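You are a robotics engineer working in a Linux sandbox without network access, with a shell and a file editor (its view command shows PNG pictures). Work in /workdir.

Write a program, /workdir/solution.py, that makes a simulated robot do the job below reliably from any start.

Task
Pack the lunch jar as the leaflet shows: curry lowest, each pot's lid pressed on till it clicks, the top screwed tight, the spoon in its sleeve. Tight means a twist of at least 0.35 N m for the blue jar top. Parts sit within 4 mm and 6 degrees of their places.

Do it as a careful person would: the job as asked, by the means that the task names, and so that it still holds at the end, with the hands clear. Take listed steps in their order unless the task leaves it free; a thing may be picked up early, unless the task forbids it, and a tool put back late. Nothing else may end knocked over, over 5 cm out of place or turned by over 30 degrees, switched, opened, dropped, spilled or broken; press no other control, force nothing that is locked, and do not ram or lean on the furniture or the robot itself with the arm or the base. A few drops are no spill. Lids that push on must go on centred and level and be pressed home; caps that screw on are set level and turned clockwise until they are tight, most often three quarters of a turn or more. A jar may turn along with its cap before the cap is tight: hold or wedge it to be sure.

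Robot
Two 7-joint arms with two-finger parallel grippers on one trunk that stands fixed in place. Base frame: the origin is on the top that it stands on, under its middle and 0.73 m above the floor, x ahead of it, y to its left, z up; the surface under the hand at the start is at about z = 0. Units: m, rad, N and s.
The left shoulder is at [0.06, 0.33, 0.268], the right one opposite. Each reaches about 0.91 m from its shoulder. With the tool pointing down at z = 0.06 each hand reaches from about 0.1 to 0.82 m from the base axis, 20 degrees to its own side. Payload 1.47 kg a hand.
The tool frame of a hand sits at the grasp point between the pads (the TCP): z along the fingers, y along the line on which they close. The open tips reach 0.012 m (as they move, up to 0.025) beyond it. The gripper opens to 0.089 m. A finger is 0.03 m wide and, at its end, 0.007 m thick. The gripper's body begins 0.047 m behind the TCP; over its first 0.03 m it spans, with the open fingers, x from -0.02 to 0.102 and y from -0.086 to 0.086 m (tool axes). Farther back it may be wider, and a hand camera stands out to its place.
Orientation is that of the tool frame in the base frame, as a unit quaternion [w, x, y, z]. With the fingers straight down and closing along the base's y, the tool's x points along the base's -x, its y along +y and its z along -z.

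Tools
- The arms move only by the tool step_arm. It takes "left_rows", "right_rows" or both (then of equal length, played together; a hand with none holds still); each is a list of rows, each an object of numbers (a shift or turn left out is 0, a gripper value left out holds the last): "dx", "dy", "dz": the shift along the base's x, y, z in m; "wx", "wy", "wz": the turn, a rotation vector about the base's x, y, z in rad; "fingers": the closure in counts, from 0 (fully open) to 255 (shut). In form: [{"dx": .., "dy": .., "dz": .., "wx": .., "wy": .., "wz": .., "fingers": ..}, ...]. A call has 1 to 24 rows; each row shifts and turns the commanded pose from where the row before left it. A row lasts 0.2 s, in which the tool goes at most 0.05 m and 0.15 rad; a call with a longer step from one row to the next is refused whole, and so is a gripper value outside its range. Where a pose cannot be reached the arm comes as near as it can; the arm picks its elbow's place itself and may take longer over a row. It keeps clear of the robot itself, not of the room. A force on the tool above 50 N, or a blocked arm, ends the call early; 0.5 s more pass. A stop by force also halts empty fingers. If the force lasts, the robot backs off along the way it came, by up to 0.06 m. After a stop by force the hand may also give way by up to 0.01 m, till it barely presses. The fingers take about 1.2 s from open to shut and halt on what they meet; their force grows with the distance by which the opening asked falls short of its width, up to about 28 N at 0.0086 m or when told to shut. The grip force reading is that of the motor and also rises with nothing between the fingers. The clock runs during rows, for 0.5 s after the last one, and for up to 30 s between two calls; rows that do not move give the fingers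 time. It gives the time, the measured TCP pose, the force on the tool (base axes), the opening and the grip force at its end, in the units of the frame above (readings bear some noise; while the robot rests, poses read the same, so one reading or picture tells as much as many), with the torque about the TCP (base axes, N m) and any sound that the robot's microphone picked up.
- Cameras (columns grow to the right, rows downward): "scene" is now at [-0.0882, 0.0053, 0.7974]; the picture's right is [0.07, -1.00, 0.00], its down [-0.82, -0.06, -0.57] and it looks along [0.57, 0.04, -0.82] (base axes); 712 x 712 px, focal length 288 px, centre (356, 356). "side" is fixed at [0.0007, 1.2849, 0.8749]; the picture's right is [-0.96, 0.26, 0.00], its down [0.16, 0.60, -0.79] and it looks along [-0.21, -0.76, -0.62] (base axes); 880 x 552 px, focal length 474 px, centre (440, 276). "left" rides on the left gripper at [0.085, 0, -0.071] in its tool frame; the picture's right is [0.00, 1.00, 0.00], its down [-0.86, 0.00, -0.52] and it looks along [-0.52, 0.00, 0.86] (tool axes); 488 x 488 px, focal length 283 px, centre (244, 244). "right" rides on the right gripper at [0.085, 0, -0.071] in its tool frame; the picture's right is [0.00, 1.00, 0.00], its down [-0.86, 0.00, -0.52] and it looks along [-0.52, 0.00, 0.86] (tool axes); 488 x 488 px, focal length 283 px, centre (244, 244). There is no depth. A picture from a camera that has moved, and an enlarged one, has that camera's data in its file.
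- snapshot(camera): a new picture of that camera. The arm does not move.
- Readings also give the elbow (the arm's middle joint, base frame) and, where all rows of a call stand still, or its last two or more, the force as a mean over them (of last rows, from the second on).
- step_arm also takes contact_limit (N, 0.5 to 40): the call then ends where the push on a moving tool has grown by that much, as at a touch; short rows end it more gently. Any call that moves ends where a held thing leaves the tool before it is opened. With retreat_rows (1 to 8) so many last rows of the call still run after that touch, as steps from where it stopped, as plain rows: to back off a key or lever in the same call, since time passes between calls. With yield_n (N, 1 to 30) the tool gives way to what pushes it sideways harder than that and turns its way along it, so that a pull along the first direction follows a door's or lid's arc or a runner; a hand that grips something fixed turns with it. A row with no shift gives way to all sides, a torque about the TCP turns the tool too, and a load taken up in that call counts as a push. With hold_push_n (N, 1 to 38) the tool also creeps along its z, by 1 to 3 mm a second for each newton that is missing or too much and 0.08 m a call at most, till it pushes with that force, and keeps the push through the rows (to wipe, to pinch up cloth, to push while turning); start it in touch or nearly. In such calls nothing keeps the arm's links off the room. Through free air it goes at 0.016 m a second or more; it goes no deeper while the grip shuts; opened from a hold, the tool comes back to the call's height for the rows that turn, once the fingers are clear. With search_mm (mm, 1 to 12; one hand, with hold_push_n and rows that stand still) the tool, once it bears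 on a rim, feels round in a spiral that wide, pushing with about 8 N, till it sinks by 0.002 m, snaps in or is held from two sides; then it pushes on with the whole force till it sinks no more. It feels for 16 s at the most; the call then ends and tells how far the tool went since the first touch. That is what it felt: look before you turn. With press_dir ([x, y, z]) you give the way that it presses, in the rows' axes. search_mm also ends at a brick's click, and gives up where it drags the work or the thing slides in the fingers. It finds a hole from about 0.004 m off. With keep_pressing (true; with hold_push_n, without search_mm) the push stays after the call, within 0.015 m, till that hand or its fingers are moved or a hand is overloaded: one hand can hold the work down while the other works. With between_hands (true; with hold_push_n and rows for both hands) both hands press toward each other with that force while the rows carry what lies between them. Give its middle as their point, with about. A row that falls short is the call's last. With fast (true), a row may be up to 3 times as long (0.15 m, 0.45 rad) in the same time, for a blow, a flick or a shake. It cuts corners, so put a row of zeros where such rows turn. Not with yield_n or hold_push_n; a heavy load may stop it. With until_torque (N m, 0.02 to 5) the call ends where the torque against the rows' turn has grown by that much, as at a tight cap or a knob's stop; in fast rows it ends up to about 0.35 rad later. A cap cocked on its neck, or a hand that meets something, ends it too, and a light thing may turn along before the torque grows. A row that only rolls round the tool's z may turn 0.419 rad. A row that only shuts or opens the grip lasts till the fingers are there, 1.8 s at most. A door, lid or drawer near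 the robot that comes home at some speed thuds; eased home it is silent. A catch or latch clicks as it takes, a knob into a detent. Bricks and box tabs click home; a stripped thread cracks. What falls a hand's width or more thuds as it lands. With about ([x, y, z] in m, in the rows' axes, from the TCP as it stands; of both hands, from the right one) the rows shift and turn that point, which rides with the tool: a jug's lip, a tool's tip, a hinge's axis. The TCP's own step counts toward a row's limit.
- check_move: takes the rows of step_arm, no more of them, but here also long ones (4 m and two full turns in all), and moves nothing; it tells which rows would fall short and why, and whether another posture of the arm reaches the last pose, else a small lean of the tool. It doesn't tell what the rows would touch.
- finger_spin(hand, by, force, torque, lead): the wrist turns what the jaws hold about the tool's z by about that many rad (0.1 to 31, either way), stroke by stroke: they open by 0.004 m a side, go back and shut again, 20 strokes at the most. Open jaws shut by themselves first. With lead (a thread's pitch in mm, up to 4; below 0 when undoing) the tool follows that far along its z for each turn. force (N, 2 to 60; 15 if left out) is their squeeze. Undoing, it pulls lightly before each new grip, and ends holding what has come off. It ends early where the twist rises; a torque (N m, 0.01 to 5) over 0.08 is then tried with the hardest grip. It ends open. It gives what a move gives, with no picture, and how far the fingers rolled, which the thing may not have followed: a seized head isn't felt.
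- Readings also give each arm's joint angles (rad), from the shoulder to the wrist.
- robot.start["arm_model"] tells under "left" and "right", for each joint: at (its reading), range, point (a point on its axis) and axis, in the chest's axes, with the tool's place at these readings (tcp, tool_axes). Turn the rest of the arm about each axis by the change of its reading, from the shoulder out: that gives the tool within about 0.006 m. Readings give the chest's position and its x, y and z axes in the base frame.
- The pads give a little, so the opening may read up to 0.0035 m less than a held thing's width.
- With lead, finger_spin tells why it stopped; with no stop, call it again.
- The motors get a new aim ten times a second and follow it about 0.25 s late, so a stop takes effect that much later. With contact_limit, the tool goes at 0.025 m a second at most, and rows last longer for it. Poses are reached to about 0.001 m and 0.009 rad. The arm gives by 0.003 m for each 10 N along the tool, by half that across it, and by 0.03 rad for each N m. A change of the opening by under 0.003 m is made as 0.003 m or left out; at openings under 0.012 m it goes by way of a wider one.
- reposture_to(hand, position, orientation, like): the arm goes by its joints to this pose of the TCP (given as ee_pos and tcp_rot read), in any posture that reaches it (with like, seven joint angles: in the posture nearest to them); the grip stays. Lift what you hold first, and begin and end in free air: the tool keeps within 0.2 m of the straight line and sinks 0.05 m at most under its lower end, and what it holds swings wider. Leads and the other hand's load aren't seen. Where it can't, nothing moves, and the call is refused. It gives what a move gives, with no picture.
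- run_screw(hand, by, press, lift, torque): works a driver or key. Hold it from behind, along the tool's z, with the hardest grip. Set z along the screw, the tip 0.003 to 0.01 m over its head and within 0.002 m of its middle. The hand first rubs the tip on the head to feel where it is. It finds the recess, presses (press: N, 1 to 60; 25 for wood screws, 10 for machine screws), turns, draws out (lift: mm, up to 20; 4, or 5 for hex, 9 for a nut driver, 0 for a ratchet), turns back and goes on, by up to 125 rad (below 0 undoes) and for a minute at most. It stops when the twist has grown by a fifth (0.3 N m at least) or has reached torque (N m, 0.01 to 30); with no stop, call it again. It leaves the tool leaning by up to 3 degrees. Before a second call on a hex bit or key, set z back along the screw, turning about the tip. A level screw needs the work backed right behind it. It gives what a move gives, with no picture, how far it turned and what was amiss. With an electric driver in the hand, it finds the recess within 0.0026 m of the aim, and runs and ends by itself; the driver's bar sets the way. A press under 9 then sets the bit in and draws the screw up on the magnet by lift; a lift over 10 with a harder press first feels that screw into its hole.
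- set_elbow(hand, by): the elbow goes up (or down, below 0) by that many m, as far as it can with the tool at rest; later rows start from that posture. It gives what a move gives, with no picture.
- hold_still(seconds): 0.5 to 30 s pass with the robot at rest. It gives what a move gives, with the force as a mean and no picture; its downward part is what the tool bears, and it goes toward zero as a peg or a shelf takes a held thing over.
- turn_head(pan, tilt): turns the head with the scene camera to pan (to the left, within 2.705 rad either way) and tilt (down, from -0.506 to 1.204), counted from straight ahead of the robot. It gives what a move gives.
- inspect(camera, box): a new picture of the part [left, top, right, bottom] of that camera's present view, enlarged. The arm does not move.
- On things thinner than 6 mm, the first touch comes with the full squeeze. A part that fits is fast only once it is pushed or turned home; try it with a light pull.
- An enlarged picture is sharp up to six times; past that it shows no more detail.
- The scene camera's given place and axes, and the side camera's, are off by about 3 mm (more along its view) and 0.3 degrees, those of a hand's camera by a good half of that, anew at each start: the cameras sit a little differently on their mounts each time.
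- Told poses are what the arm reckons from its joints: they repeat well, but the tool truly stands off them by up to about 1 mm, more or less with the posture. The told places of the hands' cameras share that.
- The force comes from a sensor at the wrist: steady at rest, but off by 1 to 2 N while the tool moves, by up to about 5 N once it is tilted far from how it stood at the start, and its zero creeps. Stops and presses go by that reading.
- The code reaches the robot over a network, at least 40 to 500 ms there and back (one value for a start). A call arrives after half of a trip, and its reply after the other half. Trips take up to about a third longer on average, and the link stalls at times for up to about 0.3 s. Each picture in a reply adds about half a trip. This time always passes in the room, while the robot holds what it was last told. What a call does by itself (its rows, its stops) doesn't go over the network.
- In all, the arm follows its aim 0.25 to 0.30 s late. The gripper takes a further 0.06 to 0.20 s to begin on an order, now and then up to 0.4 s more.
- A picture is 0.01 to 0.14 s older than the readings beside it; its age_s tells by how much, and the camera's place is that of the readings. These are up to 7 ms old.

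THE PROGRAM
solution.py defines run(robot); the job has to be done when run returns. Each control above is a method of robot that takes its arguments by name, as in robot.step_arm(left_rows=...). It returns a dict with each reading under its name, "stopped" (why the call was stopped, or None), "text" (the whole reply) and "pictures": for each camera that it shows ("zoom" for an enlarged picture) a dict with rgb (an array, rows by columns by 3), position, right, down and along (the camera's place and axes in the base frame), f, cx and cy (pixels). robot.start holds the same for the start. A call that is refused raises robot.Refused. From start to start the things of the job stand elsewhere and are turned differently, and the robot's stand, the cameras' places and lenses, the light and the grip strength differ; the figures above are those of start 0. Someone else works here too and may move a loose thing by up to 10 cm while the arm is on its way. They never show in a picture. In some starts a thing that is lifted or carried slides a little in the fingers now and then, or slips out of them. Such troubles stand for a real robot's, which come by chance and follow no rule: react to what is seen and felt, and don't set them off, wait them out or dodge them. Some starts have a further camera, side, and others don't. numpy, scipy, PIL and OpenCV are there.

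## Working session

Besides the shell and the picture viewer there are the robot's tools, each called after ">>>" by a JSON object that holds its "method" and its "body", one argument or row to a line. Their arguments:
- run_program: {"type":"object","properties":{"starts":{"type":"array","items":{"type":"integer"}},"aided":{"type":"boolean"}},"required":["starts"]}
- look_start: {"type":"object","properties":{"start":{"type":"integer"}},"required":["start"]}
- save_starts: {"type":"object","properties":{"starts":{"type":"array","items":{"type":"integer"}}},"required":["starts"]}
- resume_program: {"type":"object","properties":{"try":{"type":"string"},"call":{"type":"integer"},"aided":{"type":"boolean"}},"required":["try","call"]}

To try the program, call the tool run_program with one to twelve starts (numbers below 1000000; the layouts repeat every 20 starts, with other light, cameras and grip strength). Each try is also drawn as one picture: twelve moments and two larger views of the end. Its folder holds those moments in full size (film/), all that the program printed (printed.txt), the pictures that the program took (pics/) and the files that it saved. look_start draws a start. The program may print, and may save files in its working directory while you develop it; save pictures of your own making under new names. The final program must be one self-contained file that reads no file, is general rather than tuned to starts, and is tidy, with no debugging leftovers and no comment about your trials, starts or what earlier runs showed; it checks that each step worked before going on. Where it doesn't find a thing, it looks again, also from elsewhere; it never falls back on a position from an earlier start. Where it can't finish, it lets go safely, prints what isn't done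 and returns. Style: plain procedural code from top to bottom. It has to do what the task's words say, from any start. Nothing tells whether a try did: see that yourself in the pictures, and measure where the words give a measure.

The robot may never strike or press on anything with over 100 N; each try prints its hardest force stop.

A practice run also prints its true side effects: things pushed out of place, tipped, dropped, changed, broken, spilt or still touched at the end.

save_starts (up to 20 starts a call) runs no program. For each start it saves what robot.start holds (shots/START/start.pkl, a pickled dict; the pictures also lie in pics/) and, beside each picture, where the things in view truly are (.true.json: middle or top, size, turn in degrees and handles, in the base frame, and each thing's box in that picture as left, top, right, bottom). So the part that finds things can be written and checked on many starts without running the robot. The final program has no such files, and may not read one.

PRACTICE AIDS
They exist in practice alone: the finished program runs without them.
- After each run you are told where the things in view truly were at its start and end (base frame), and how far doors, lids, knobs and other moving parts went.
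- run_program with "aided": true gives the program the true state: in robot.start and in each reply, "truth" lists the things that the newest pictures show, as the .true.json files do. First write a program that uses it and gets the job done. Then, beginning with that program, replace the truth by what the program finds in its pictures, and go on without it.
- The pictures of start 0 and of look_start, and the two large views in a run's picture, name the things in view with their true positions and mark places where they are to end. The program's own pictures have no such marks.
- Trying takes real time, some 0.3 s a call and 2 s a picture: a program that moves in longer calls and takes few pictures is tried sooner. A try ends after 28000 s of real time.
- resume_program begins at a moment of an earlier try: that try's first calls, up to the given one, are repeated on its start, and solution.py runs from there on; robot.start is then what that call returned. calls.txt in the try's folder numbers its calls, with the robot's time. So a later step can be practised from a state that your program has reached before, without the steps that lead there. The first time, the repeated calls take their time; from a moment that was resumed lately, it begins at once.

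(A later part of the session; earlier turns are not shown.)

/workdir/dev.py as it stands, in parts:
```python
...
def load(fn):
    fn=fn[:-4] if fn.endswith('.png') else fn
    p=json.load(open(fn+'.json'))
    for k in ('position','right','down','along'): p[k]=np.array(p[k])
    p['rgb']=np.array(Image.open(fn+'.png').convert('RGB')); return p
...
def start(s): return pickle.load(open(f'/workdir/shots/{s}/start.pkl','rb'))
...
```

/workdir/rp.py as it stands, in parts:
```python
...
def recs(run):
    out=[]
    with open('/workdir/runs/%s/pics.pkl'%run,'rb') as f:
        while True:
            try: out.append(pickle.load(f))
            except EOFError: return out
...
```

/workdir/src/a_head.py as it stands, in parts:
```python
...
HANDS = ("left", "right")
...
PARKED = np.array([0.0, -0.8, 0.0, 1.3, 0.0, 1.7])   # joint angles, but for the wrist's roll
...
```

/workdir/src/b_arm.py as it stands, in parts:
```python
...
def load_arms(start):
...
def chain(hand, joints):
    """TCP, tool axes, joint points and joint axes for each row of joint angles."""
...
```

>>> {"method": "run_program", "body": {
  "starts": [0,102,112,114],
  "aided": true
}}

```text
start 0: the program ran to its end; ended at 315 s after 174 calls; force stops 0; side effects: none; picture: runs/021_start0/film.png
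truly, at the start (base frame, m): lunch jar middle [0.265, -0.007, 0.064], turned -90.0 degrees; yellow curry pot middle [0.235, 0.125, 0.032], turned -90.0 degrees; green rice pot middle [0.355, 0.134, 0.03], turned 89.0 degrees; red relish pot middle [0.235, -0.145, 0.025], turned -90.0 degrees; lunch spoon middle [0.365, -0.264, 0.076], turned -90.0 degrees; yellow pot lid middle [0.235, 0.25, 0.019], turned -90.0 degrees; green pot lid middle [0.371, 0.268, 0.019], turned 39.0 degrees; red pot lid middle [0.235, -0.268, 0.019], turned -90.0 degrees; blue jar top middle [0.379, -0.156, 0.039], turned 175.0 degrees; lunch jar leaflet middle [0.567, 0.284, 0.133], turned -92.0 degrees; hand mill leaflet middle [0.577, -0.22, 0.133], turned -90.0 degrees; beech board middle [0.3, 0.0, 0.021], turned -90.0 degrees
truly, at the end (base frame, m): lunch jar middle [0.265, -0.007, 0.064], turned -90.0 degrees; yellow curry pot middle [0.265, 0.001, 0.04], turned -90.0 degrees; green rice pot middle [0.355, 0.134, 0.03], turned 89.0 degrees; red relish pot middle [0.235, -0.145, 0.025], turned -90.0 degrees; lunch spoon middle [0.365, -0.265, 0.076], turned -90.0 degrees; yellow pot lid middle [0.265, 0.001, 0.057], turned -90.0 degrees; green pot lid middle [0.355, 0.133, 0.049], turned 0.0 degrees; red pot lid middle [0.235, -0.268, 0.019], turned -90.0 degrees; blue jar top middle [0.379, -0.156, 0.039], turned 175.0 degrees
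Trouble: reposture_to was refused: it found no way there; nothing moved
Trouble: the green lid lies askew on the green pot
Trouble: not to be seen: green pot
Trouble: not to be seen: green pot
Trouble: not to be seen: green pot
Trouble: not to be seen: green pot
Not done: set the green lid on its pot
Not done: press the green lid home
Not done: stand the green pot in the jar
Not done: set the red lid on its pot
Not done: press the red lid home
Not done: stand the red pot in the jar
Not done: set the top on the jar
Not done: screw the top tight
Not done: put the spoon in its sleeve

start 102: the program ran to its end; ended at 109 s after 64 calls; force stops 0; side effects: jar curry lid is still touched; picture: runs/021_start102/film.png
truly, at the start (base frame, m): lunch jar middle [0.315, 0.043, 0.064], turned -90.0 degrees; yellow curry pot middle [0.285, 0.175, 0.032], turned -90.0 degrees; green rice pot middle [0.442, 0.078, 0.03], turned -24.0 degrees; red relish pot middle [0.285, -0.095, 0.025], turned -90.0 degrees; lunch spoon middle [0.415, -0.214, 0.076], turned -90.0 degrees; yellow pot lid middle [0.23, 0.286, 0.019], turned -170.0 degrees; green pot lid middle [0.457, 0.282, 0.019], turned 90.0 degrees; red pot lid middle [0.207, -0.223, 0.016], turned -79.0 degrees; blue jar top middle [0.439, -0.121, 0.039], turned -171.0 degrees; lunch jar leaflet middle [0.629, 0.314, 0.133], turned -90.0 degrees; beech board middle [0.35, 0.05, 0.021], turned -90.0 degrees; hand mill leaflet middle [0.627, -0.17, 0.133], turned -90.0 degrees
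truly, at the end (base frame, m): lunch jar middle [0.315, 0.043, 0.064], turned -90.0 degrees; yellow curry pot middle [0.285, 0.175, 0.032], turned -90.0 degrees; green rice pot middle [0.442, 0.078, 0.03], turned -24.0 degrees; red relish pot middle [0.285, -0.095, 0.025], turned -90.0 degrees; lunch spoon middle [0.415, -0.214, 0.076], turned -90.0 degrees; yellow pot lid middle [0.229, 0.286, 0.129], turned -170.0 degrees; green pot lid middle [0.457, 0.282, 0.019], turned 90.0 degrees; red pot lid middle [0.207, -0.223, 0.016], turned -79.0 degrees; blue jar top middle [0.439, -0.121, 0.039], turned -171.0 degrees; beech board middle [0.35, 0.05, 0.021], turned -90.0 degrees; lunch jar leaflet middle [0.629, 0.314, 0.133], turned -90.0 degrees
Trouble: the right hand was stopped: stopped in row 5 (right hand): the held thing left the tool; the commanded pose is 
Trouble: the right hand fell short
Trouble: the right hand fell short
Trouble: the right hand fell short
Trouble: the right hand fell short
Trouble: the right hand fell short
Trouble: the right hand fell short
Not done: set the yellow lid on its pot
Not done: press the yellow lid home
Not done: stand the yellow pot in the jar
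Not done: set the green lid on its pot
Not done: press the green lid home
Not done: stand the green pot in the jar
Not done: set the red lid on its pot
Not done: press the red lid home
Not done: stand the red pot in the jar
Not done: set the top on the jar
Not done: screw the top tight
Not done: put the spoon in its sleeve

start 112: the program ran to its end; ended at 453 s after 244 calls; force stops 0; side effects: none; picture: runs/021_start112/film.png
truly, at the start (base frame, m): lunch jar middle [0.364, -0.011, 0.064], turned 179.0 degrees; yellow curry pot middle [0.235, 0.125, 0.032], turned -90.0 degrees; green rice pot middle [0.362, 0.163, 0.03], turned -13.0 degrees; red relish pot middle [0.235, -0.145, 0.025], turned -90.0 degrees; lunch spoon middle [0.365, -0.264, 0.076], turned -90.0 degrees; yellow pot lid middle [0.21, 0.308, 0.019], turned 48.0 degrees; green pot lid middle [0.369, 0.292, 0.019], turned 67.0 degrees; red pot lid middle [0.255, -0.315, 0.019], turned 75.0 degrees; blue jar top middle [0.367, -0.168, 0.039], turned -90.0 degrees; hand mill leaflet middle [0.577, -0.22, 0.133], turned -90.0 degrees; beech board middle [0.3, 0.0, 0.021], turned -90.0 degrees; lunch jar leaflet middle [0.564, 0.288, 0.133], turned -88.0 degrees
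truly, at the end (base frame, m): lunch jar middle [0.364, -0.011, 0.064], turned 179.0 degrees; yellow curry pot middle [0.372, -0.01, 0.04], turned -120.0 degrees; green rice pot middle [0.371, -0.012, 0.082], turned -44.0 degrees; red relish pot middle [0.235, -0.145, 0.025], turned -90.0 degrees; lunch spoon middle [0.365, -0.264, 0.076], turned -90.0 degrees; yellow pot lid middle [0.372, -0.01, 0.057], turned 0.0 degrees; green pot lid middle [0.371, -0.012, 0.097], turned -1.0 degrees; red pot lid middle [0.235, -0.146, 0.041], turned 90.0 degrees; blue jar top middle [0.367, -0.168, 0.039], turned -90.0 degrees
Trouble: the red lid lies askew on the red pot
Trouble: not to be seen: red pot
Trouble: not to be seen: red pot
Trouble: not to be seen: red pot
Trouble: not to be seen: red pot
Trouble: not to be seen: red pot
Not done: set the red lid on its pot
Not done: press the red lid home
Not done: stand the red pot in the jar
Not done: set the top on the jar
Not done: screw the top tight
Not done: put the spoon in its sleeve

start 114: the program ran to its end; ended at 254 s after 135 calls; force stops 0; side effects: none; picture: runs/021_start114/film.png
truly, at the start (base frame, m): lunch jar middle [0.265, -0.007, 0.064], turned -90.0 degrees; yellow curry pot middle [0.235, 0.125, 0.032], turned -90.0 degrees; green rice pot middle [0.416, 0.123, 0.03], turned -5.0 degrees; red relish pot middle [0.235, -0.145, 0.025], turned -90.0 degrees; lunch spoon middle [0.365, -0.264, 0.076], turned -90.0 degrees; yellow pot lid middle [0.221, 0.307, 0.019], turned 115.0 degrees; green pot lid middle [0.365, 0.25, 0.019], turned -90.0 degrees; red pot lid middle [0.195, -0.276, 0.019], turned -146.0 degrees; blue jar top middle [0.395, -0.178, 0.039],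 turned 115.0 degrees; lunch jar leaflet middle [0.577, 0.22, 0.133], turned -90.0 degrees; hand mill leaflet middle [0.577, -0.22, 0.133], turned -90.0 degrees; beech board middle [0.3, 0.0, 0.021], turned -90.0 degrees
truly, at the end (base frame, m): lunch jar middle [0.265, -0.007, 0.064], turned -90.0 degrees; yellow curry pot middle [0.235, 0.125, 0.032], turned -90.0 degrees; green rice pot middle [0.416, 0.123, 0.03], turned -5.0 degrees; red relish pot middle [0.235, -0.145, 0.025], turned -90.0 degrees; lunch spoon middle [0.365, -0.264, 0.076], turned -90.0 degrees; yellow pot lid middle [0.236, 0.125, 0.054], turned -91.0 degrees; green pot lid middle [0.365, 0.25, 0.019], turned -90.0 degrees; red pot lid middle [0.195, -0.276, 0.019], turned -146.0 degrees; blue jar top middle [0.395, -0.178, 0.039], turned 115.0 degrees
Trouble: the yellow lid lies askew on the yellow pot
Trouble: not to be seen: yellow pot
Trouble: not to be seen: yellow pot
Trouble: not to be seen: yellow pot
Trouble: not to be seen: yellow pot
Trouble: not to be seen: yellow pot
Not done: set the yellow lid on its pot
Not done: press the yellow lid home
Not done: stand the yellow pot in the jar
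Not done: set the green lid on its pot
Not done: press the green lid home
Not done: stand the green pot in the jar
Not done: set the red lid on its pot
Not done: press the red lid home
Not done: stand the red pot in the jar
Not done: set the top on the jar
Not done: screw the top tight
Not done: put the spoon in its sleeve
```

```bash
cd /workdir && for s in 0 112 114; do echo == $s; grep -B7 "askew" runs/021_start$s/log.txt | cut -c1-190; done; echo; grep -B3 "refused" runs/021_start0/log.txt | cut -c1-190; echo; tail -n +15 runs/021_start102/log.txt | cut -c1-220 | head -20
```

```text
== 0
92 165s measure green pot [0.3554 0.1352 0.012 ] yaw 0.0 tilt 0.0 score 0.88 moved [ 3.  -0.2  0. ] | err [0.4 1.2 0. ] true yaw 89 tilt 0
95 170s load green lid 0.72 [-0.4 -0.6 30.2] tilt [ 1.1 -0.4] w 0.0141 | err [-0.2  1.3 -0.1] true yaw 0 tilt 1
95 170s measure green pot [0.3549 0.1346 0.012 ] yaw 0.0 tilt 0.0 score 0.46 moved [-0.5 -0.7  0. ] | err [-0.1  0.6  0. ] true yaw 89 tilt 0
96 174s    step_arm ['stopped in row 11 (left hand): the force on the tool changed by as much as was a'] [0.355, 0.1336, 0.0764] [-0.1, 0.1, 0.4] 0.0141
96 174s lid short 0.0082
98 176s plan to press the green lid left 0.0 [ 0.59 -0.07  0.    2.66 -0.    0.55  0.59] tilt 0
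102 180s measure green lid [0.3554 0.1332 0.042 ] yaw 0.1 tilt 5.2 score 1.13 moved [ 0.5 -1.3  3. ] | err [ 0.1  0.8 -0. ] true yaw 0 tilt 5
102 180s TROUBLE the green lid lies askew on the green pot
== 112
147 269s measure red pot [ 0.2341 -0.1476  0.012 ] yaw 0.0 tilt 0.0 score 0.44 moved [-0.8 -3.5  0. ] | err [-0.9 -2.6  0. ] true yaw -90 tilt 0
149 271s load red lid 0.72 [-2.  -0.1 35. ] tilt [7.5 0.3] w 0.0139 | err [-0.5  0.5 -0.2] true yaw 90 tilt 1
149 271s measure red pot [ 0.2348 -0.1477  0.012 ] yaw 0.0 tilt 0.0 score 0.39 moved [ 0.8 -0.1  0. ] | err [-0.2 -2.7  0. ] true yaw -90 tilt 0
150 275s    step_arm ['stopped in row 10 (left hand): the force on the tool changed by as much as was a'] [0.2349, -0.1451, 0.0722] [-0.3, 0.1, 0.6] 0.0139
150 275s lid short 0.0092
152 278s plan to press the red lid left 1.0 [ 1.22  0.38  0.    2.08  0.    0.68 -0.35] tilt 0
156 282s measure red lid [ 0.2344 -0.1461  0.033 ] yaw -89.6 tilt 6.5 score 1.16 moved [-0.4  1.6  4. ] | err [-0.5  0.7 -1.1] true yaw 90 tilt 7
156 282s TROUBLE the red lid lies askew on the red pot
== 114
37 64s measure yellow pot [0.2356 0.126  0.012 ] yaw 0.0 tilt 0.0 score 0.88 moved [-1.4  3.1  0. ] | err [0.6 1.  0. ] true yaw -90 tilt 0
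40 70s load yellow lid 0.89 [-0.8  0.7 28.1] tilt [0.1 0.2] w 0.014 | err [1.  0.7 0.4] true yaw -91 tilt 0
40 70s measure yellow pot [0.2354 0.126  0.012 ] yaw 0.0 tilt 0.0 score 0.70 moved [-0.3  0.   0. ] | err [0.4 1.  0. ] true yaw -90 tilt 0
41 73s    step_arm ['stopped in row 12 (right hand): the force on the tool changed by as much as was '] [0.2354, 0.1267, 0.0788] [0.0, 0.3, 0.0] 0.014
41 73s lid short 0.0087
43 75s plan to press the yellow lid right 0.8 [ 1.2   0.3   0.    2.16 -0.    0.69 -0.37] tilt 0
47 78s measure yellow lid [0.237  0.1259 0.0474] yaw 89.6 tilt 5.2 score 1.03 moved [ 1.7 -0.1  4.4] | err [0.4 0.8 0.3] true yaw -91 tilt 5
47 78s TROUBLE the yellow lid lies askew on the yellow pot

0 0s TROUBLE reposture_to was refused: it found no way there; nothing moved

24 44s calibrate left [314.6  50.2   0.6   1.    1.3] res 0.32
24 44s sleeve [0.3146 0.0502 0.012 ] yaw -90.2 tilt 0.0 score 0.56 | err [-0.4  0.2 -0. ] true yaw -90 tilt 0
24 44s plan to lift the yellow lid right 2.9 [ 1.16  0.79  0.2   1.47 -0.18  0.91  1.25] tilt 0
29 54s measure yellow lid [0.2298 0.2861 0.0117] yaw 10.1 tilt 1.7 score 1.11 moved [ 6.1  2.7 -0.3] | err [-0.   0.1 -0.3] true yaw -170 tilt 0
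31 58s measure yellow lid [0.2299 0.286  0.0121] yaw 9.8 tilt 0.6 score 0.86 moved [ 0.2 -0.1  0.4] | err [0.  0.  0.1] true yaw -170 tilt 0
36 66s weight 0.46
37 66s load yellow lid 0.80 [-0.9  0.1 29.1] tilt [ 0.4 -0.2] w 0.014 | err [ 0.1 -0.3  0.7] true yaw -170 tilt 0
37 66s plan to place the yellow lid right 1.6 [ 1.16  0.46  0.    1.91  0.01  0.77 -0.42] tilt 0
38 68s    step_arm ['stopped in row 5 (right hand): the held thing left the tool; the commanded pose '] [0.2296, 0.2855, 0.142] [0.0, 0.2, -0.2] 0.0
38 68s TROUBLE the right hand was stopped: stopped in row 5 (right hand): the held thing left the tool; the commanded pose is now the measured one
44 75s found top [ 0.4314 -0.1198  0.012 ] yaw 0.0 tilt 0.0 score 1.00 | err [-7.6  1.2 -0.5] true yaw -171 tilt 0
44 75s found jar [0.3103 0.0493 0.012 ] yaw 0.0 tilt 0.0 score 0.66 | err [-4.7 -0.7  0. ] true yaw -90 tilt 0
44 75s found green lid [0.4487 0.2805 0.012 ] yaw -89.7 tilt 1.0 score 0.92 | err [-8.2 -1.5 -0. ] true yaw 90 tilt 0
44 75s found red lid [ 0.2025 -0.2212  0.012 ] yaw -78.3 tilt 12.3 score 1.03 | err [-6.   1.7  2.8] true yaw -79 tilt 14
44 75s found yellow lid [0.2224 0.2829 0.012 ] yaw 10.6 tilt 0.6 score 0.94 | err [-6.6 -2.2 -0. ] true yaw -170 tilt 0
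44 75s found green pot [0.4343 0.0775 0.012 ] yaw 0.0 tilt 0.0 score 0.43 | err [-7.7 -0.5  0. ] true yaw -24 tilt 0
44 75s found red pot [ 0.2788 -0.0943  0.012 ] yaw 0.0 tilt 0.0 score 0.76 | err [-6.2  0.7  0. ] true yaw -90 tilt 0
44 75s found yellow pot [0.278  0.1738 0.012 ] yaw 0.0 tilt 0.0 score 0.72 | err [-7.  -1.2  0. ] true yaw -90 tilt 0
44 75s plan over the board left 1.8 [ 0.29 -0.65  0.    2.32  0.    1.47  0.29] tilt 0
46 82s found green pot [0.4423 0.0784 0.012 ] yaw 0.0 tilt 0.0 score 0.84 | err [0.3 0.4 0. ] true yaw -24 tilt 0
```

```bash
cd /workdir && tail -n +35 runs/021_start102/log.txt | cut -c1-220 | head -12; head -8 runs/021_start0/calls.txt; python - <<'E'
from rp import *
for run in ('021_start0','021_start102'):
    R=recs(run)
    for r in (R[0],R[-1]):
        print(run,r['n'],[ (r['readings'][h+'_joint angles'],r['readings'][h+'_ee_pos']) for h in HANDS]); print({k:v for k,v in r['readings'].items() if 'reach' in k})
E
```

```text
46 82s plan to lift the yellow lid right 5.9 [ 1.16  0.78  0.2   1.47 -0.18  0.91 -1.91] tilt 0
50 90s measure yellow lid [0.2292 0.2852 0.0118] yaw 10.0 tilt 0.7 score 1.02 moved [ 6.8  2.4 -0.2] | err [ 0.1  0.2 -0.2] true yaw -170 tilt 0
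52 94s measure yellow lid [0.2292 0.285  0.0124] yaw 9.9 tilt 0.1 score 0.96 moved [-0.  -0.2  0.6] | err [0.2 0.  0.4] true yaw -170 tilt 0
57 102s weight 0.38
58 102s load yellow lid 0.81 [ 0.4  0.1 29.8] tilt [ 0.4 -0.2] w 0.014 | err [-0.4 -0.1  0.2] true yaw -171 tilt 0
58 102s plan to place the yellow lid right 1.5 [ 1.16  0.46  0.    1.91  0.01  0.78 -0.94] tilt 0
59 105s TROUBLE the right hand fell short
60 106s TROUBLE the right hand fell short
61 107s TROUBLE the right hand fell short
62 108s TROUBLE the right hand fell short
63 108s TROUBLE the right hand fell short
1 2.5 s reposture_to
2 4.9 s reposture_to
3 6.3 s turn_head
4 6.7 s snapshot
5 7.2 s inspect
6 11.6 s step_arm
7 14.7 s reposture_to
8 15.0 s snapshot
021_start0 4 [([0.005, -0.796, -0.002, 1.293, -0.002, 1.703, -1.997], [0.2269, 0.3303, 0.7641]), ([0.005, -0.801, 0.0, 1.302, -0.003, 1.698, -1.997], [0.2268, -0.3301, 0.7639])]
{}
021_start0 172 [([0.014, -0.801, 0.002, 1.306, -0.01, 1.695, 2.005], [0.2278, 0.3299, 0.7635]), ([-0.07, -0.663, 0.415, 2.274, 0.253, 1.489, 2.744], [0.3259, -0.1777, 0.3288])]
{}
021_start102 4 [([0.0, -0.803, -0.002, 1.302, 0.002, 1.698, -2.002], [0.2263, 0.3304, 0.7636]), ([0.003, -0.801, -0.002, 1.302, 0.0, 1.698, -1.998], [0.2271, -0.3302, 0.7636])]
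{}
021_start102 58 [([-0.003, -0.801, -0.003, 1.307, 0.005, 1.695, 0.279], [0.2282, 0.3303, 0.7633]), ([1.129, 0.757, 0.237, 1.424, -0.192, 0.986, -1.897], [0.2292, 0.2859, 0.072])]
{}
```

```bash
cd /workdir && python - <<'E'
from rp import *
st=pickle.load(open('/workdir/shots/0/start.pkl','rb')); load_arms(st)
for h in HANDS:
    q0=np.array(st[h+'_joint angles']); q1=np.append(PARKED,-2.0)
    tcp,tool,pts,_=chain(h,np.linspace(q0,q1,8)); print(tcp.round(2)); print(pts[:,3].round(2))
E
cat runs/021_start0/printed.txt | head -3; grep -c . runs/021_start0/calls.txt; grep -i refus runs/021_start0/calls.txt
```

```text
[[0.36 0.14 0.33]
 [0.39 0.17 0.4 ]
 [0.4  0.21 0.47]
 [0.39 0.25 0.54]
 [0.37 0.29 0.6 ]
 [0.33 0.31 0.67]
 [0.28 0.33 0.72]
 [0.23 0.33 0.76]]
[[ 0.04  0.42  0.55]
 [ 0.01  0.42  0.55]
 [-0.01  0.42  0.54]
 [-0.03  0.41  0.54]
 [-0.06  0.4   0.53]
 [-0.08  0.38  0.53]
 [-0.1   0.36  0.52]
 [-0.11  0.33  0.51]]
[[ 0.35 -0.18  0.36]
 [ 0.37 -0.21  0.42]
 [ 0.37 -0.24  0.48]
 [ 0.37 -0.27  0.55]
 [ 0.35 -0.3   0.61]
 [ 0.31 -0.32  0.67]
 [ 0.27 -0.33  0.72]
 [ 0.23 -0.33  0.76]]
[[ 0.02 -0.45  0.54]
 [-0.   -0.45  0.53]
 [-0.03 -0.44  0.53]
 [-0.05 -0.42  0.53]
 [-0.07 -0.41  0.52]
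 [-0.09 -0.38  0.52]
 [-0.1  -0.36  0.51]
 [-0.11 -0.33  0.51]]
Trouble: reposture_to was refused: it found no way there; nothing moved
Trouble: the green lid lies askew on the green pot
Trouble: not to be seen: green pot
173
```

```bash
cd /workdir && ls && cat build.sh && wc -l src/*.py && cat src/a_head.py src/b_arm.py
```

```text
build.sh
data.py
dev.py
jarviews.pkl
lib0.py
mont.py
pics
rp.py
runs
shots
show.py
solution.py
src
src_v1
start0
t1.py
t10.py
t2.py
t3.py
t4.py
t5.py
t6.py
t7.py
t8.py
t9.py
t_plan.py
t_plan2.py
vt.py
#!/bin/bash
# build.sh [final]
cd /workdir
if [ "$1" = final ]; then cat src/[a-g]_*.py | grep -v '#D$' > solution.py; else cat src/[a-g]_*.py src/z_debug.py > solution.py; fi
python -c "import solution" && wc -l solution.py
   64 src/a_head.py
  216 src/b_arm.py
  119 src/c_move.py
  213 src/d_see.py
  172 src/e_look.py
  371 src/f_act.py
   58 src/g_run.py
   53 src/run_collect.py
   35 src/z_debug.py
 1301 total
"""Pack the lunch jar as its leaflet shows.

Each lid is taken by its bar, set into its pot and pressed till it clicks; the
pot is then carried into the jar by that bar (curry, rice, relish).  The top is
screwed on against the wrist's torque reading and the spoon goes in the sleeve.
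Things are found with the head camera and measured with the hand cameras.
"""
import cv2
import numpy as np
from scipy.spatial.transform import Rotation

ORDER = ("yellow", "green", "red")   # curry, rice, relish
ROUND_THINGS = ("top", "jar", "green lid", "red lid", "yellow lid", "green pot", "red pot", "yellow pot")

# Sizes of the parts, in metres.
BOARD_TOP, BOARD_SIZE = 0.012, (0.26, 0.66)
LID_R, RECESS_R, BAR_WIDTH = 0.045, 0.0383, 0.014
LID_HEIGHT, FLANGE, RECESS_DEPTH = 0.014, 0.004, 0.011
POT_R, POT_INNER_R = 0.045, 0.0418
POT_HEIGHT = {"yellow": 0.040, "green": 0.036, "red": 0.026}
JAR_R, NECK_R, MOUTH_R = 0.052, 0.049, 0.047
JAR_HEIGHT, JAR_SHOULDER, JAR_FLOOR = 0.104, 0.091, 0.008
TOP_R, TOP_SHOULDER, TOP_DISC, TOP_HEIGHT = 0.053, 0.033, 0.036, 0.053
KNOB_R, TOP_START, TOP_SEAT = 0.024, 0.100, 0.0925
SLEEVE_HEIGHT, SLEEVE_FOOT, SLEEVE_FLOOR = 0.065, 0.008, 0.012
SLEEVE_R, SLEEVE_WIDTH = 0.066, 0.022
SLOT_R, SLOT_WIDTH, SLOT_DEPTH = 0.060, 0.015, 0.005
SPOON_LENGTH, HANDLE_WIDTH, HANDLE_THICKNESS = 0.128, 0.014, 0.003
BOWL_WIDTH, BOWL_LENGTH, BOWL_RIM = 0.034, 0.046, 0.0025
STAND_HEIGHT, STAND_ON_BOARD = 0.030, np.array([0.065, -0.265, BOARD_TOP])
TIGHTENING = 0.55   # N m, well over the 0.35 that counts as tight
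TRIES = 6

# How colour changes across an edge, as a step in the logarithms of red, green and blue.
BRIGHT, ANY = np.array([0.58, 0.58, 0.58]), np.zeros(3)
HUE = {"yellow": np.array([0.5, 0.7, -0.5]), "green": np.array([-0.4, 0.85, 0.0]),
       "red": np.array([0.7, -0.5, -0.4]), "blue": np.array([-0.7, 0.0, 0.7]), "wood": np.array([0.7, 0.0, -0.7])}
COLOUR_RANGE = {   # hue in degrees with its spread, least and most saturation
    "yellow": (47, 14, 0.12, 1.0), "green": (105, 42, 0.2, 1.0), "red": (0, 16, 0.3, 1.0),
    "blue": (222, 30, 0.25, 1.0), "wood": (33, 13, 0.33, 0.8)}
TABLE = ((0.08, -0.56), (0.62, 0.62))   # the part of the table that is searched

# The robot.
HANDS = ("left", "right")
SIDE = {"left": 1.0, "right": -1.0}
FULL_OPENING, LID_OPENING, KNOB_OPENING = 0.0888, 0.028, 0.066
TIP_REACH = 0.024        # how far the half-shut fingertips stand out from the TCP
DEEPEST_IN_JAR = 0.033   # how far the TCP can go under the jar's rim before the fingers' links meet it
FINGER = [(0.015, 0.0, TIP_REACH), (0.015, 0.008, TIP_REACH), (0.018, 0.0, -0.012), (0.018, 0.018, -0.012),
          (0.02, 0.0, -0.047), (0.02, 0.055, -0.047)]   # half width, way out from the pad, z
ELBOW_ROOM = {"left": 0.34, "right": 0.14}   # the right arm has a wall beside it
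PARKED = np.array([0.0, -0.8, 0.0, 1.3, 0.0, 1.7])   # joint angles, but for the wrist's roll
UP = np.array([0.0, 0.0, 1.0])
X, Y, Z, ROLL, PITCH, YAW = np.eye(6)
FLIP = np.diag([1.0, -1.0, -1.0])
YAWS = np.arange(12) * np.pi / 6

readings = {}     # the robot's latest readings
arms = {}         # each arm's model and its camera's mounting error
world = {}        # where each thing was last seen: the middle of its foot, and its axes
held = {}         # what is in a hand, and how it sits in the tool's axes
resting_on = {}   # for each thing that has been put in its place, what it is in or on
fastened = set()  # the lids that have clicked, and the top once it is tight
tried = []        # the plans made so far, so that a second try comes from another side


# ---------------------------------------------------------------- geometry

def turn(rotvec):
    return Rotation.from_rotvec(rotvec).as_matrix()


def rotvec_of(matrix):
    return Rotation.from_matrix(matrix).as_rotvec()


def heading(yaw):
    return np.array([np.cos(yaw), np.sin(yaw), 0.0])


def yaw_of(axes):
    return float(np.arctan2(axes[1, 0], axes[0, 0]))


def tilt_of(axes):
    """Angle between a frame's z and the vertical, up or down."""
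    return float(np.arccos(min(1.0, abs(axes[2, 2]))))


def wrap(angle):
    return (angle + np.pi) % (2 * np.pi) - np.pi


def pointing_down(yaw):
    """Tool axes with the fingers down and the camera on the side given by yaw."""
    return turn(UP * yaw) @ FLIP


def at_height(point, z):
    return np.array([point[0], point[1], z])


def apart(a, b):
    return float(np.hypot(a[0] - b[0], a[1] - b[1]))


# ---------------------------------------------------------------- arm model and planning

def load_arms(start):
    chest = np.array(start["chest position"])
    for hand in HANDS:
        model = start["arm_model"][hand]
        axes = np.array(model["axis"])
        arms[hand] = {"at": np.array(model["at"]), "range": np.array(model["range"]),
                      "point": np.array(model["point"]) + chest, "tcp": np.array(model["tcp"]) + chest,
                      "axis": axes / np.linalg.norm(axes, axis=1, keepdims=True),
                      "tool": np.array(model["tool_axes"]).T, "lens error": np.zeros(3), "calibrated": False}


def chain(hand, joints):
    """TCP, tool axes, joint points and joint axes for each row of joint angles."""
    arm = arms[hand]
    rot, shift = np.tile(np.eye(3), (len(joints), 1, 1)), np.zeros((len(joints), 3))
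    points, axes = [], []
    for point, axis, angle in zip(arm["point"], arm["axis"], (joints - arm["at"]).T):
        points.append(rot @ point + shift)
        axes.append(rot @ axis)
        skew = np.cross(np.eye(3), axis)
        rot = rot @ (np.eye(3) + np.sin(angle)[:, None, None] * skew
                     + (1 - np.cos(angle))[:, None, None] * (skew @ skew))
        shift = points[-1] - rot @ point
    return rot @ arm["tcp"] + shift, rot @ arm["tool"], np.stack(points, 1), np.stack(axes, 1)


def converge(hand, joints, position, axes, steps, locked=None):
    """Least-motion inverse kinematics, the way the arm itself follows rows."""
    for _ in range(steps):
        tcp, tool, points, joint_axes = chain(hand, joints)
        jacobian = np.concatenate([np.cross(joint_axes, tcp[:, None] - points), 0.3 * joint_axes], 2)
        if locked is not None:
            jacobian[:, locked] = 0
        error = np.hstack([position - tcp, 0.15 * np.cross(tool, axes, axis=-2).sum(-1)])
        gram = jacobian.transpose(0, 2, 1) @ jacobian + 1e-5 * np.eye(6)
        change = (jacobian @ np.linalg.solve(gram, error[..., None]))[..., 0]
        joints = joints + change / np.maximum(1, np.abs(change).max(1, keepdims=True) / 0.4)
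    return joints, np.linalg.norm(error, axis=1) < 0.001


def postures(hand, position, axes):
    """Joint angles that give a pose, over the swing of the elbow."""
    arm = arms[hand]
    reach = position - arm["point"][0]
    joints = np.tile([0.0, -0.4, 0.0, 2.3, 0.0, 1.3, 0.0], (15, 1))
    joints[:, 2] = np.linspace(-1.4, 1.4, 15)
    for joint in (0, 6):
        tcp, tool, _, joint_axes = chain(hand, joints)
        now, wanted = (tcp - arm["point"][0], reach) if joint == 0 else (tool[:, :, 0], axes[:, 0])
        yaw = np.arctan2(wanted[1], wanted[0]) - np.arctan2(now[:, 1], now[:, 0])
        joints[:, joint] += wrap(yaw) * np.sign(joint_axes[:, joint, 2])
    joints, reached = converge(hand, joints, position, axes, 25, locked=2)
    return wrap(joints[reached] - arm["range"].mean(1)) + arm["range"].mean(1)


def cylinders_of(name):
    """A thing as upright cylinders: the middle of each one's top, from the thing's foot, and its radius."""
    colour, _, kind = name.rpartition(" ")
    return {"lid": [(UP * LID_HEIGHT, LID_R)], "pot": [(UP * POT_HEIGHT.get(colour, 0), POT_R)],
            "top": [(UP * TOP_DISC, TOP_R), (UP * TOP_HEIGHT, KNOB_R)],
            "jar": [(UP * JAR_HEIGHT, JAR_R), (np.array([SLOT_R, 0, SLEEVE_HEIGHT]), SLEEVE_WIDTH / 2)],
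            "spoon": [(UP * SPOON_LENGTH, BOWL_WIDTH / 2)], "board": []}[kind]


def base_of(name):
    """The thing at the bottom of the stack that a thing is part of."""
    return base_of(resting_on[name]) if name in resting_on else name


def is_held(name):
    return bool(held) and base_of(name) == base_of(held["name"])


def obstacles(target=None):
    """Upright cylinders (x, y, radius, top) for the head's post and the things, but for a target's stack."""
    found = [(0.0, 0.0, 0.06, 0.8), (0.05, 0.0, 0.045, 0.12)]
    for name, thing in world.items():
        if not is_held(name) and base_of(name) != base_of(target):
            for top, radius in cylinders_of(name):
                x, y, z = thing["position"] + thing["axes"] @ top
                found.append((x, y, radius, z))
    return np.array(found)


def hand_points(opening):
    """Points on the outside of a hand, in tool axes."""
    half = opening / 2
    corners = [(0.015, half + 0.008, TIP_REACH), (0.015, half + 0.016, -0.005),
               (0.018, half + 0.042, -0.035), (0.04, 0.06, -0.05), (0.045, 0.045, -0.16),
               (0.06, 0.025, -0.09), (0.045, 0.045, -0.26)]
    points = [(sx * x, sy * y, z) for x, y, z in corners for sx in (-1, 1) for sy in (-1, 1)]
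    points += [(x, y, z) for x in (0.07, 0.102) for y in (-0.02, 0.02) for z in (-0.055, -0.095)]
    return np.array(points)


def lid_seat(colour):
    """The height of a closed lid's foot over its pot's foot."""
    return POT_HEIGHT[colour] + FLANGE - LID_HEIGHT


def outline(name):
    """Points round the top and the foot of a thing, with the pot under a lid, from the thing's foot."""
    top, radius = cylinders_of(name)[0]
    rim = np.array([radius * heading(a) for a in np.linspace(0, 2 * np.pi, 16, endpoint=False)])
    foot = rim
    if name.endswith("lid"):
        foot = rim - UP * lid_seat(name.split()[0]) if name in resting_on else rim * POT_INNER_R / LID_R
    return np.vstack([rim + top, foot])


def load_points():
    """The outline of what is held, in tool axes."""
    return held["position"] + outline(held["name"]) @ held["axes"].T


def clearance(points, cylinders):
    """Least distance from each set of points to the cylinders and to the leaflets behind the board."""
    radial = np.linalg.norm(points[..., None, :2] - cylinders[:, :2], axis=-1) - cylinders[:, 2]
    above = points[..., None, 2] - cylinders[:, 3]
    gap = np.where((radial > 0) & (above > 0), np.hypot(radial, above), np.maximum(radial, above)).min(-1)
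    foot = world["board"]["back"] if "board" in world else np.inf
    slope = 0.87 * (foot - points[..., 0]) + 0.5 * points[..., 2]
    return np.minimum(gap, np.maximum(slope, points[..., 2] - 0.28)).min(-1)


def posture_cost(hand, joints, shape, cylinders):
    """How awkward each posture is; infinite where it is out of range or too near to something."""
    arm = arms[hand]
    tcp, tool, points, _ = chain(hand, joints)
    margin = np.minimum(joints - arm["range"][:, 0], arm["range"][:, 1] - joints)
    links = np.concatenate([points[:, 2:5], points[:, 3:4] + (points[:, 4:5] - points[:, 3:4])
                            * np.array([0.25, 0.5, 0.75])[:, None]], 1)
    outboard = (SIDE[hand] * (links[..., 1] - arm["point"][0][1])).max(1) - ELBOW_ROOM[hand]
    to_head = np.linalg.norm(links[..., :2] - [-0.02, 0.0], axis=-1).min(1)
    room = clearance(tcp[:, None] + shape @ tool.transpose(0, 2, 1), cylinders)
    cost = (0.5 * joints[:, 2] ** 2 + 0.02 * joints[:, 6] ** 2 + 2 * np.maximum(0, 1 - margin / 0.3).sum(1)
            + 3 * np.maximum(0, 1 + outboard / 0.07) + 3 * np.maximum(0, 1 - (to_head - 0.1) / 0.08)
            + 4 * np.maximum(0, 1 - room / 0.03) + 3 * np.maximum(0, 1 - joints[:, 3] / 1.0))
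    allowed = ((margin.min(1) > 0.04) & (outboard < 0) & (to_head > 0.1) & (links[..., 2].min(1) > 0.13)
               & (joints[:, 3] > 0.55) & (room > 0.004))
    return np.where(allowed, cost, np.inf)


def choose(options, opening, target, purpose):
    """The best plan among tool poses given as (hand, position, axes, extra cost); the target may be touched."""
    shape = np.vstack([hand_points(opening), load_points()]) if held else hand_points(opening)
    cylinders = np.vstack([obstacles(target), [(*arms[hand]["point"][0][:2], 0.065, 0.34) for hand in HANDS]])
    best = {"cost": np.inf}
    for hand, position, axes, extra in options:
        joints = postures(hand, position, axes)
        if len(joints) == 0:
            continue
        across = max(0.0, -SIDE[hand] * position[1] - 0.05)
        repeats = sum(each["purpose"] == purpose and each["hand"] == hand and apart(each["position"], position) < 0.02
                      and np.abs(each["axes"] - axes).max() < 0.06 for each in tried)
        costs = posture_cost(hand, joints, shape, cylinders) + extra + 10 * across + 4 * repeats
        posture = joints[np.argmin(costs)]
        cost = costs.min() + 0.1 * np.abs(posture - readings[hand + "_joint angles"]).sum()
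        if cost < best["cost"]:
            best = {"purpose": purpose, "hand": hand, "position": position, "axes": axes, "joints": posture,
                    "shape": shape, "cost": cost}
    if not np.isfinite(best["cost"]):
        raise RuntimeError(f"no hand has room {purpose}")
    dbg("plan", purpose, best["hand"], round(best["cost"], 1), best["joints"].round(2), "tilt %.0f" % np.degrees(tilt_of(best["axes"])))  #D
    tried.append(best)
    return best


def rolled(goal, roll):
    """An upright plan with the wrist's roll set to an angle."""
    joints = np.append(goal["joints"][:6], roll)
    return {**goal, "joints": joints, "axes": pointing_down(yaw_of(chain(goal["hand"], joints[None])[1][0]))}
```

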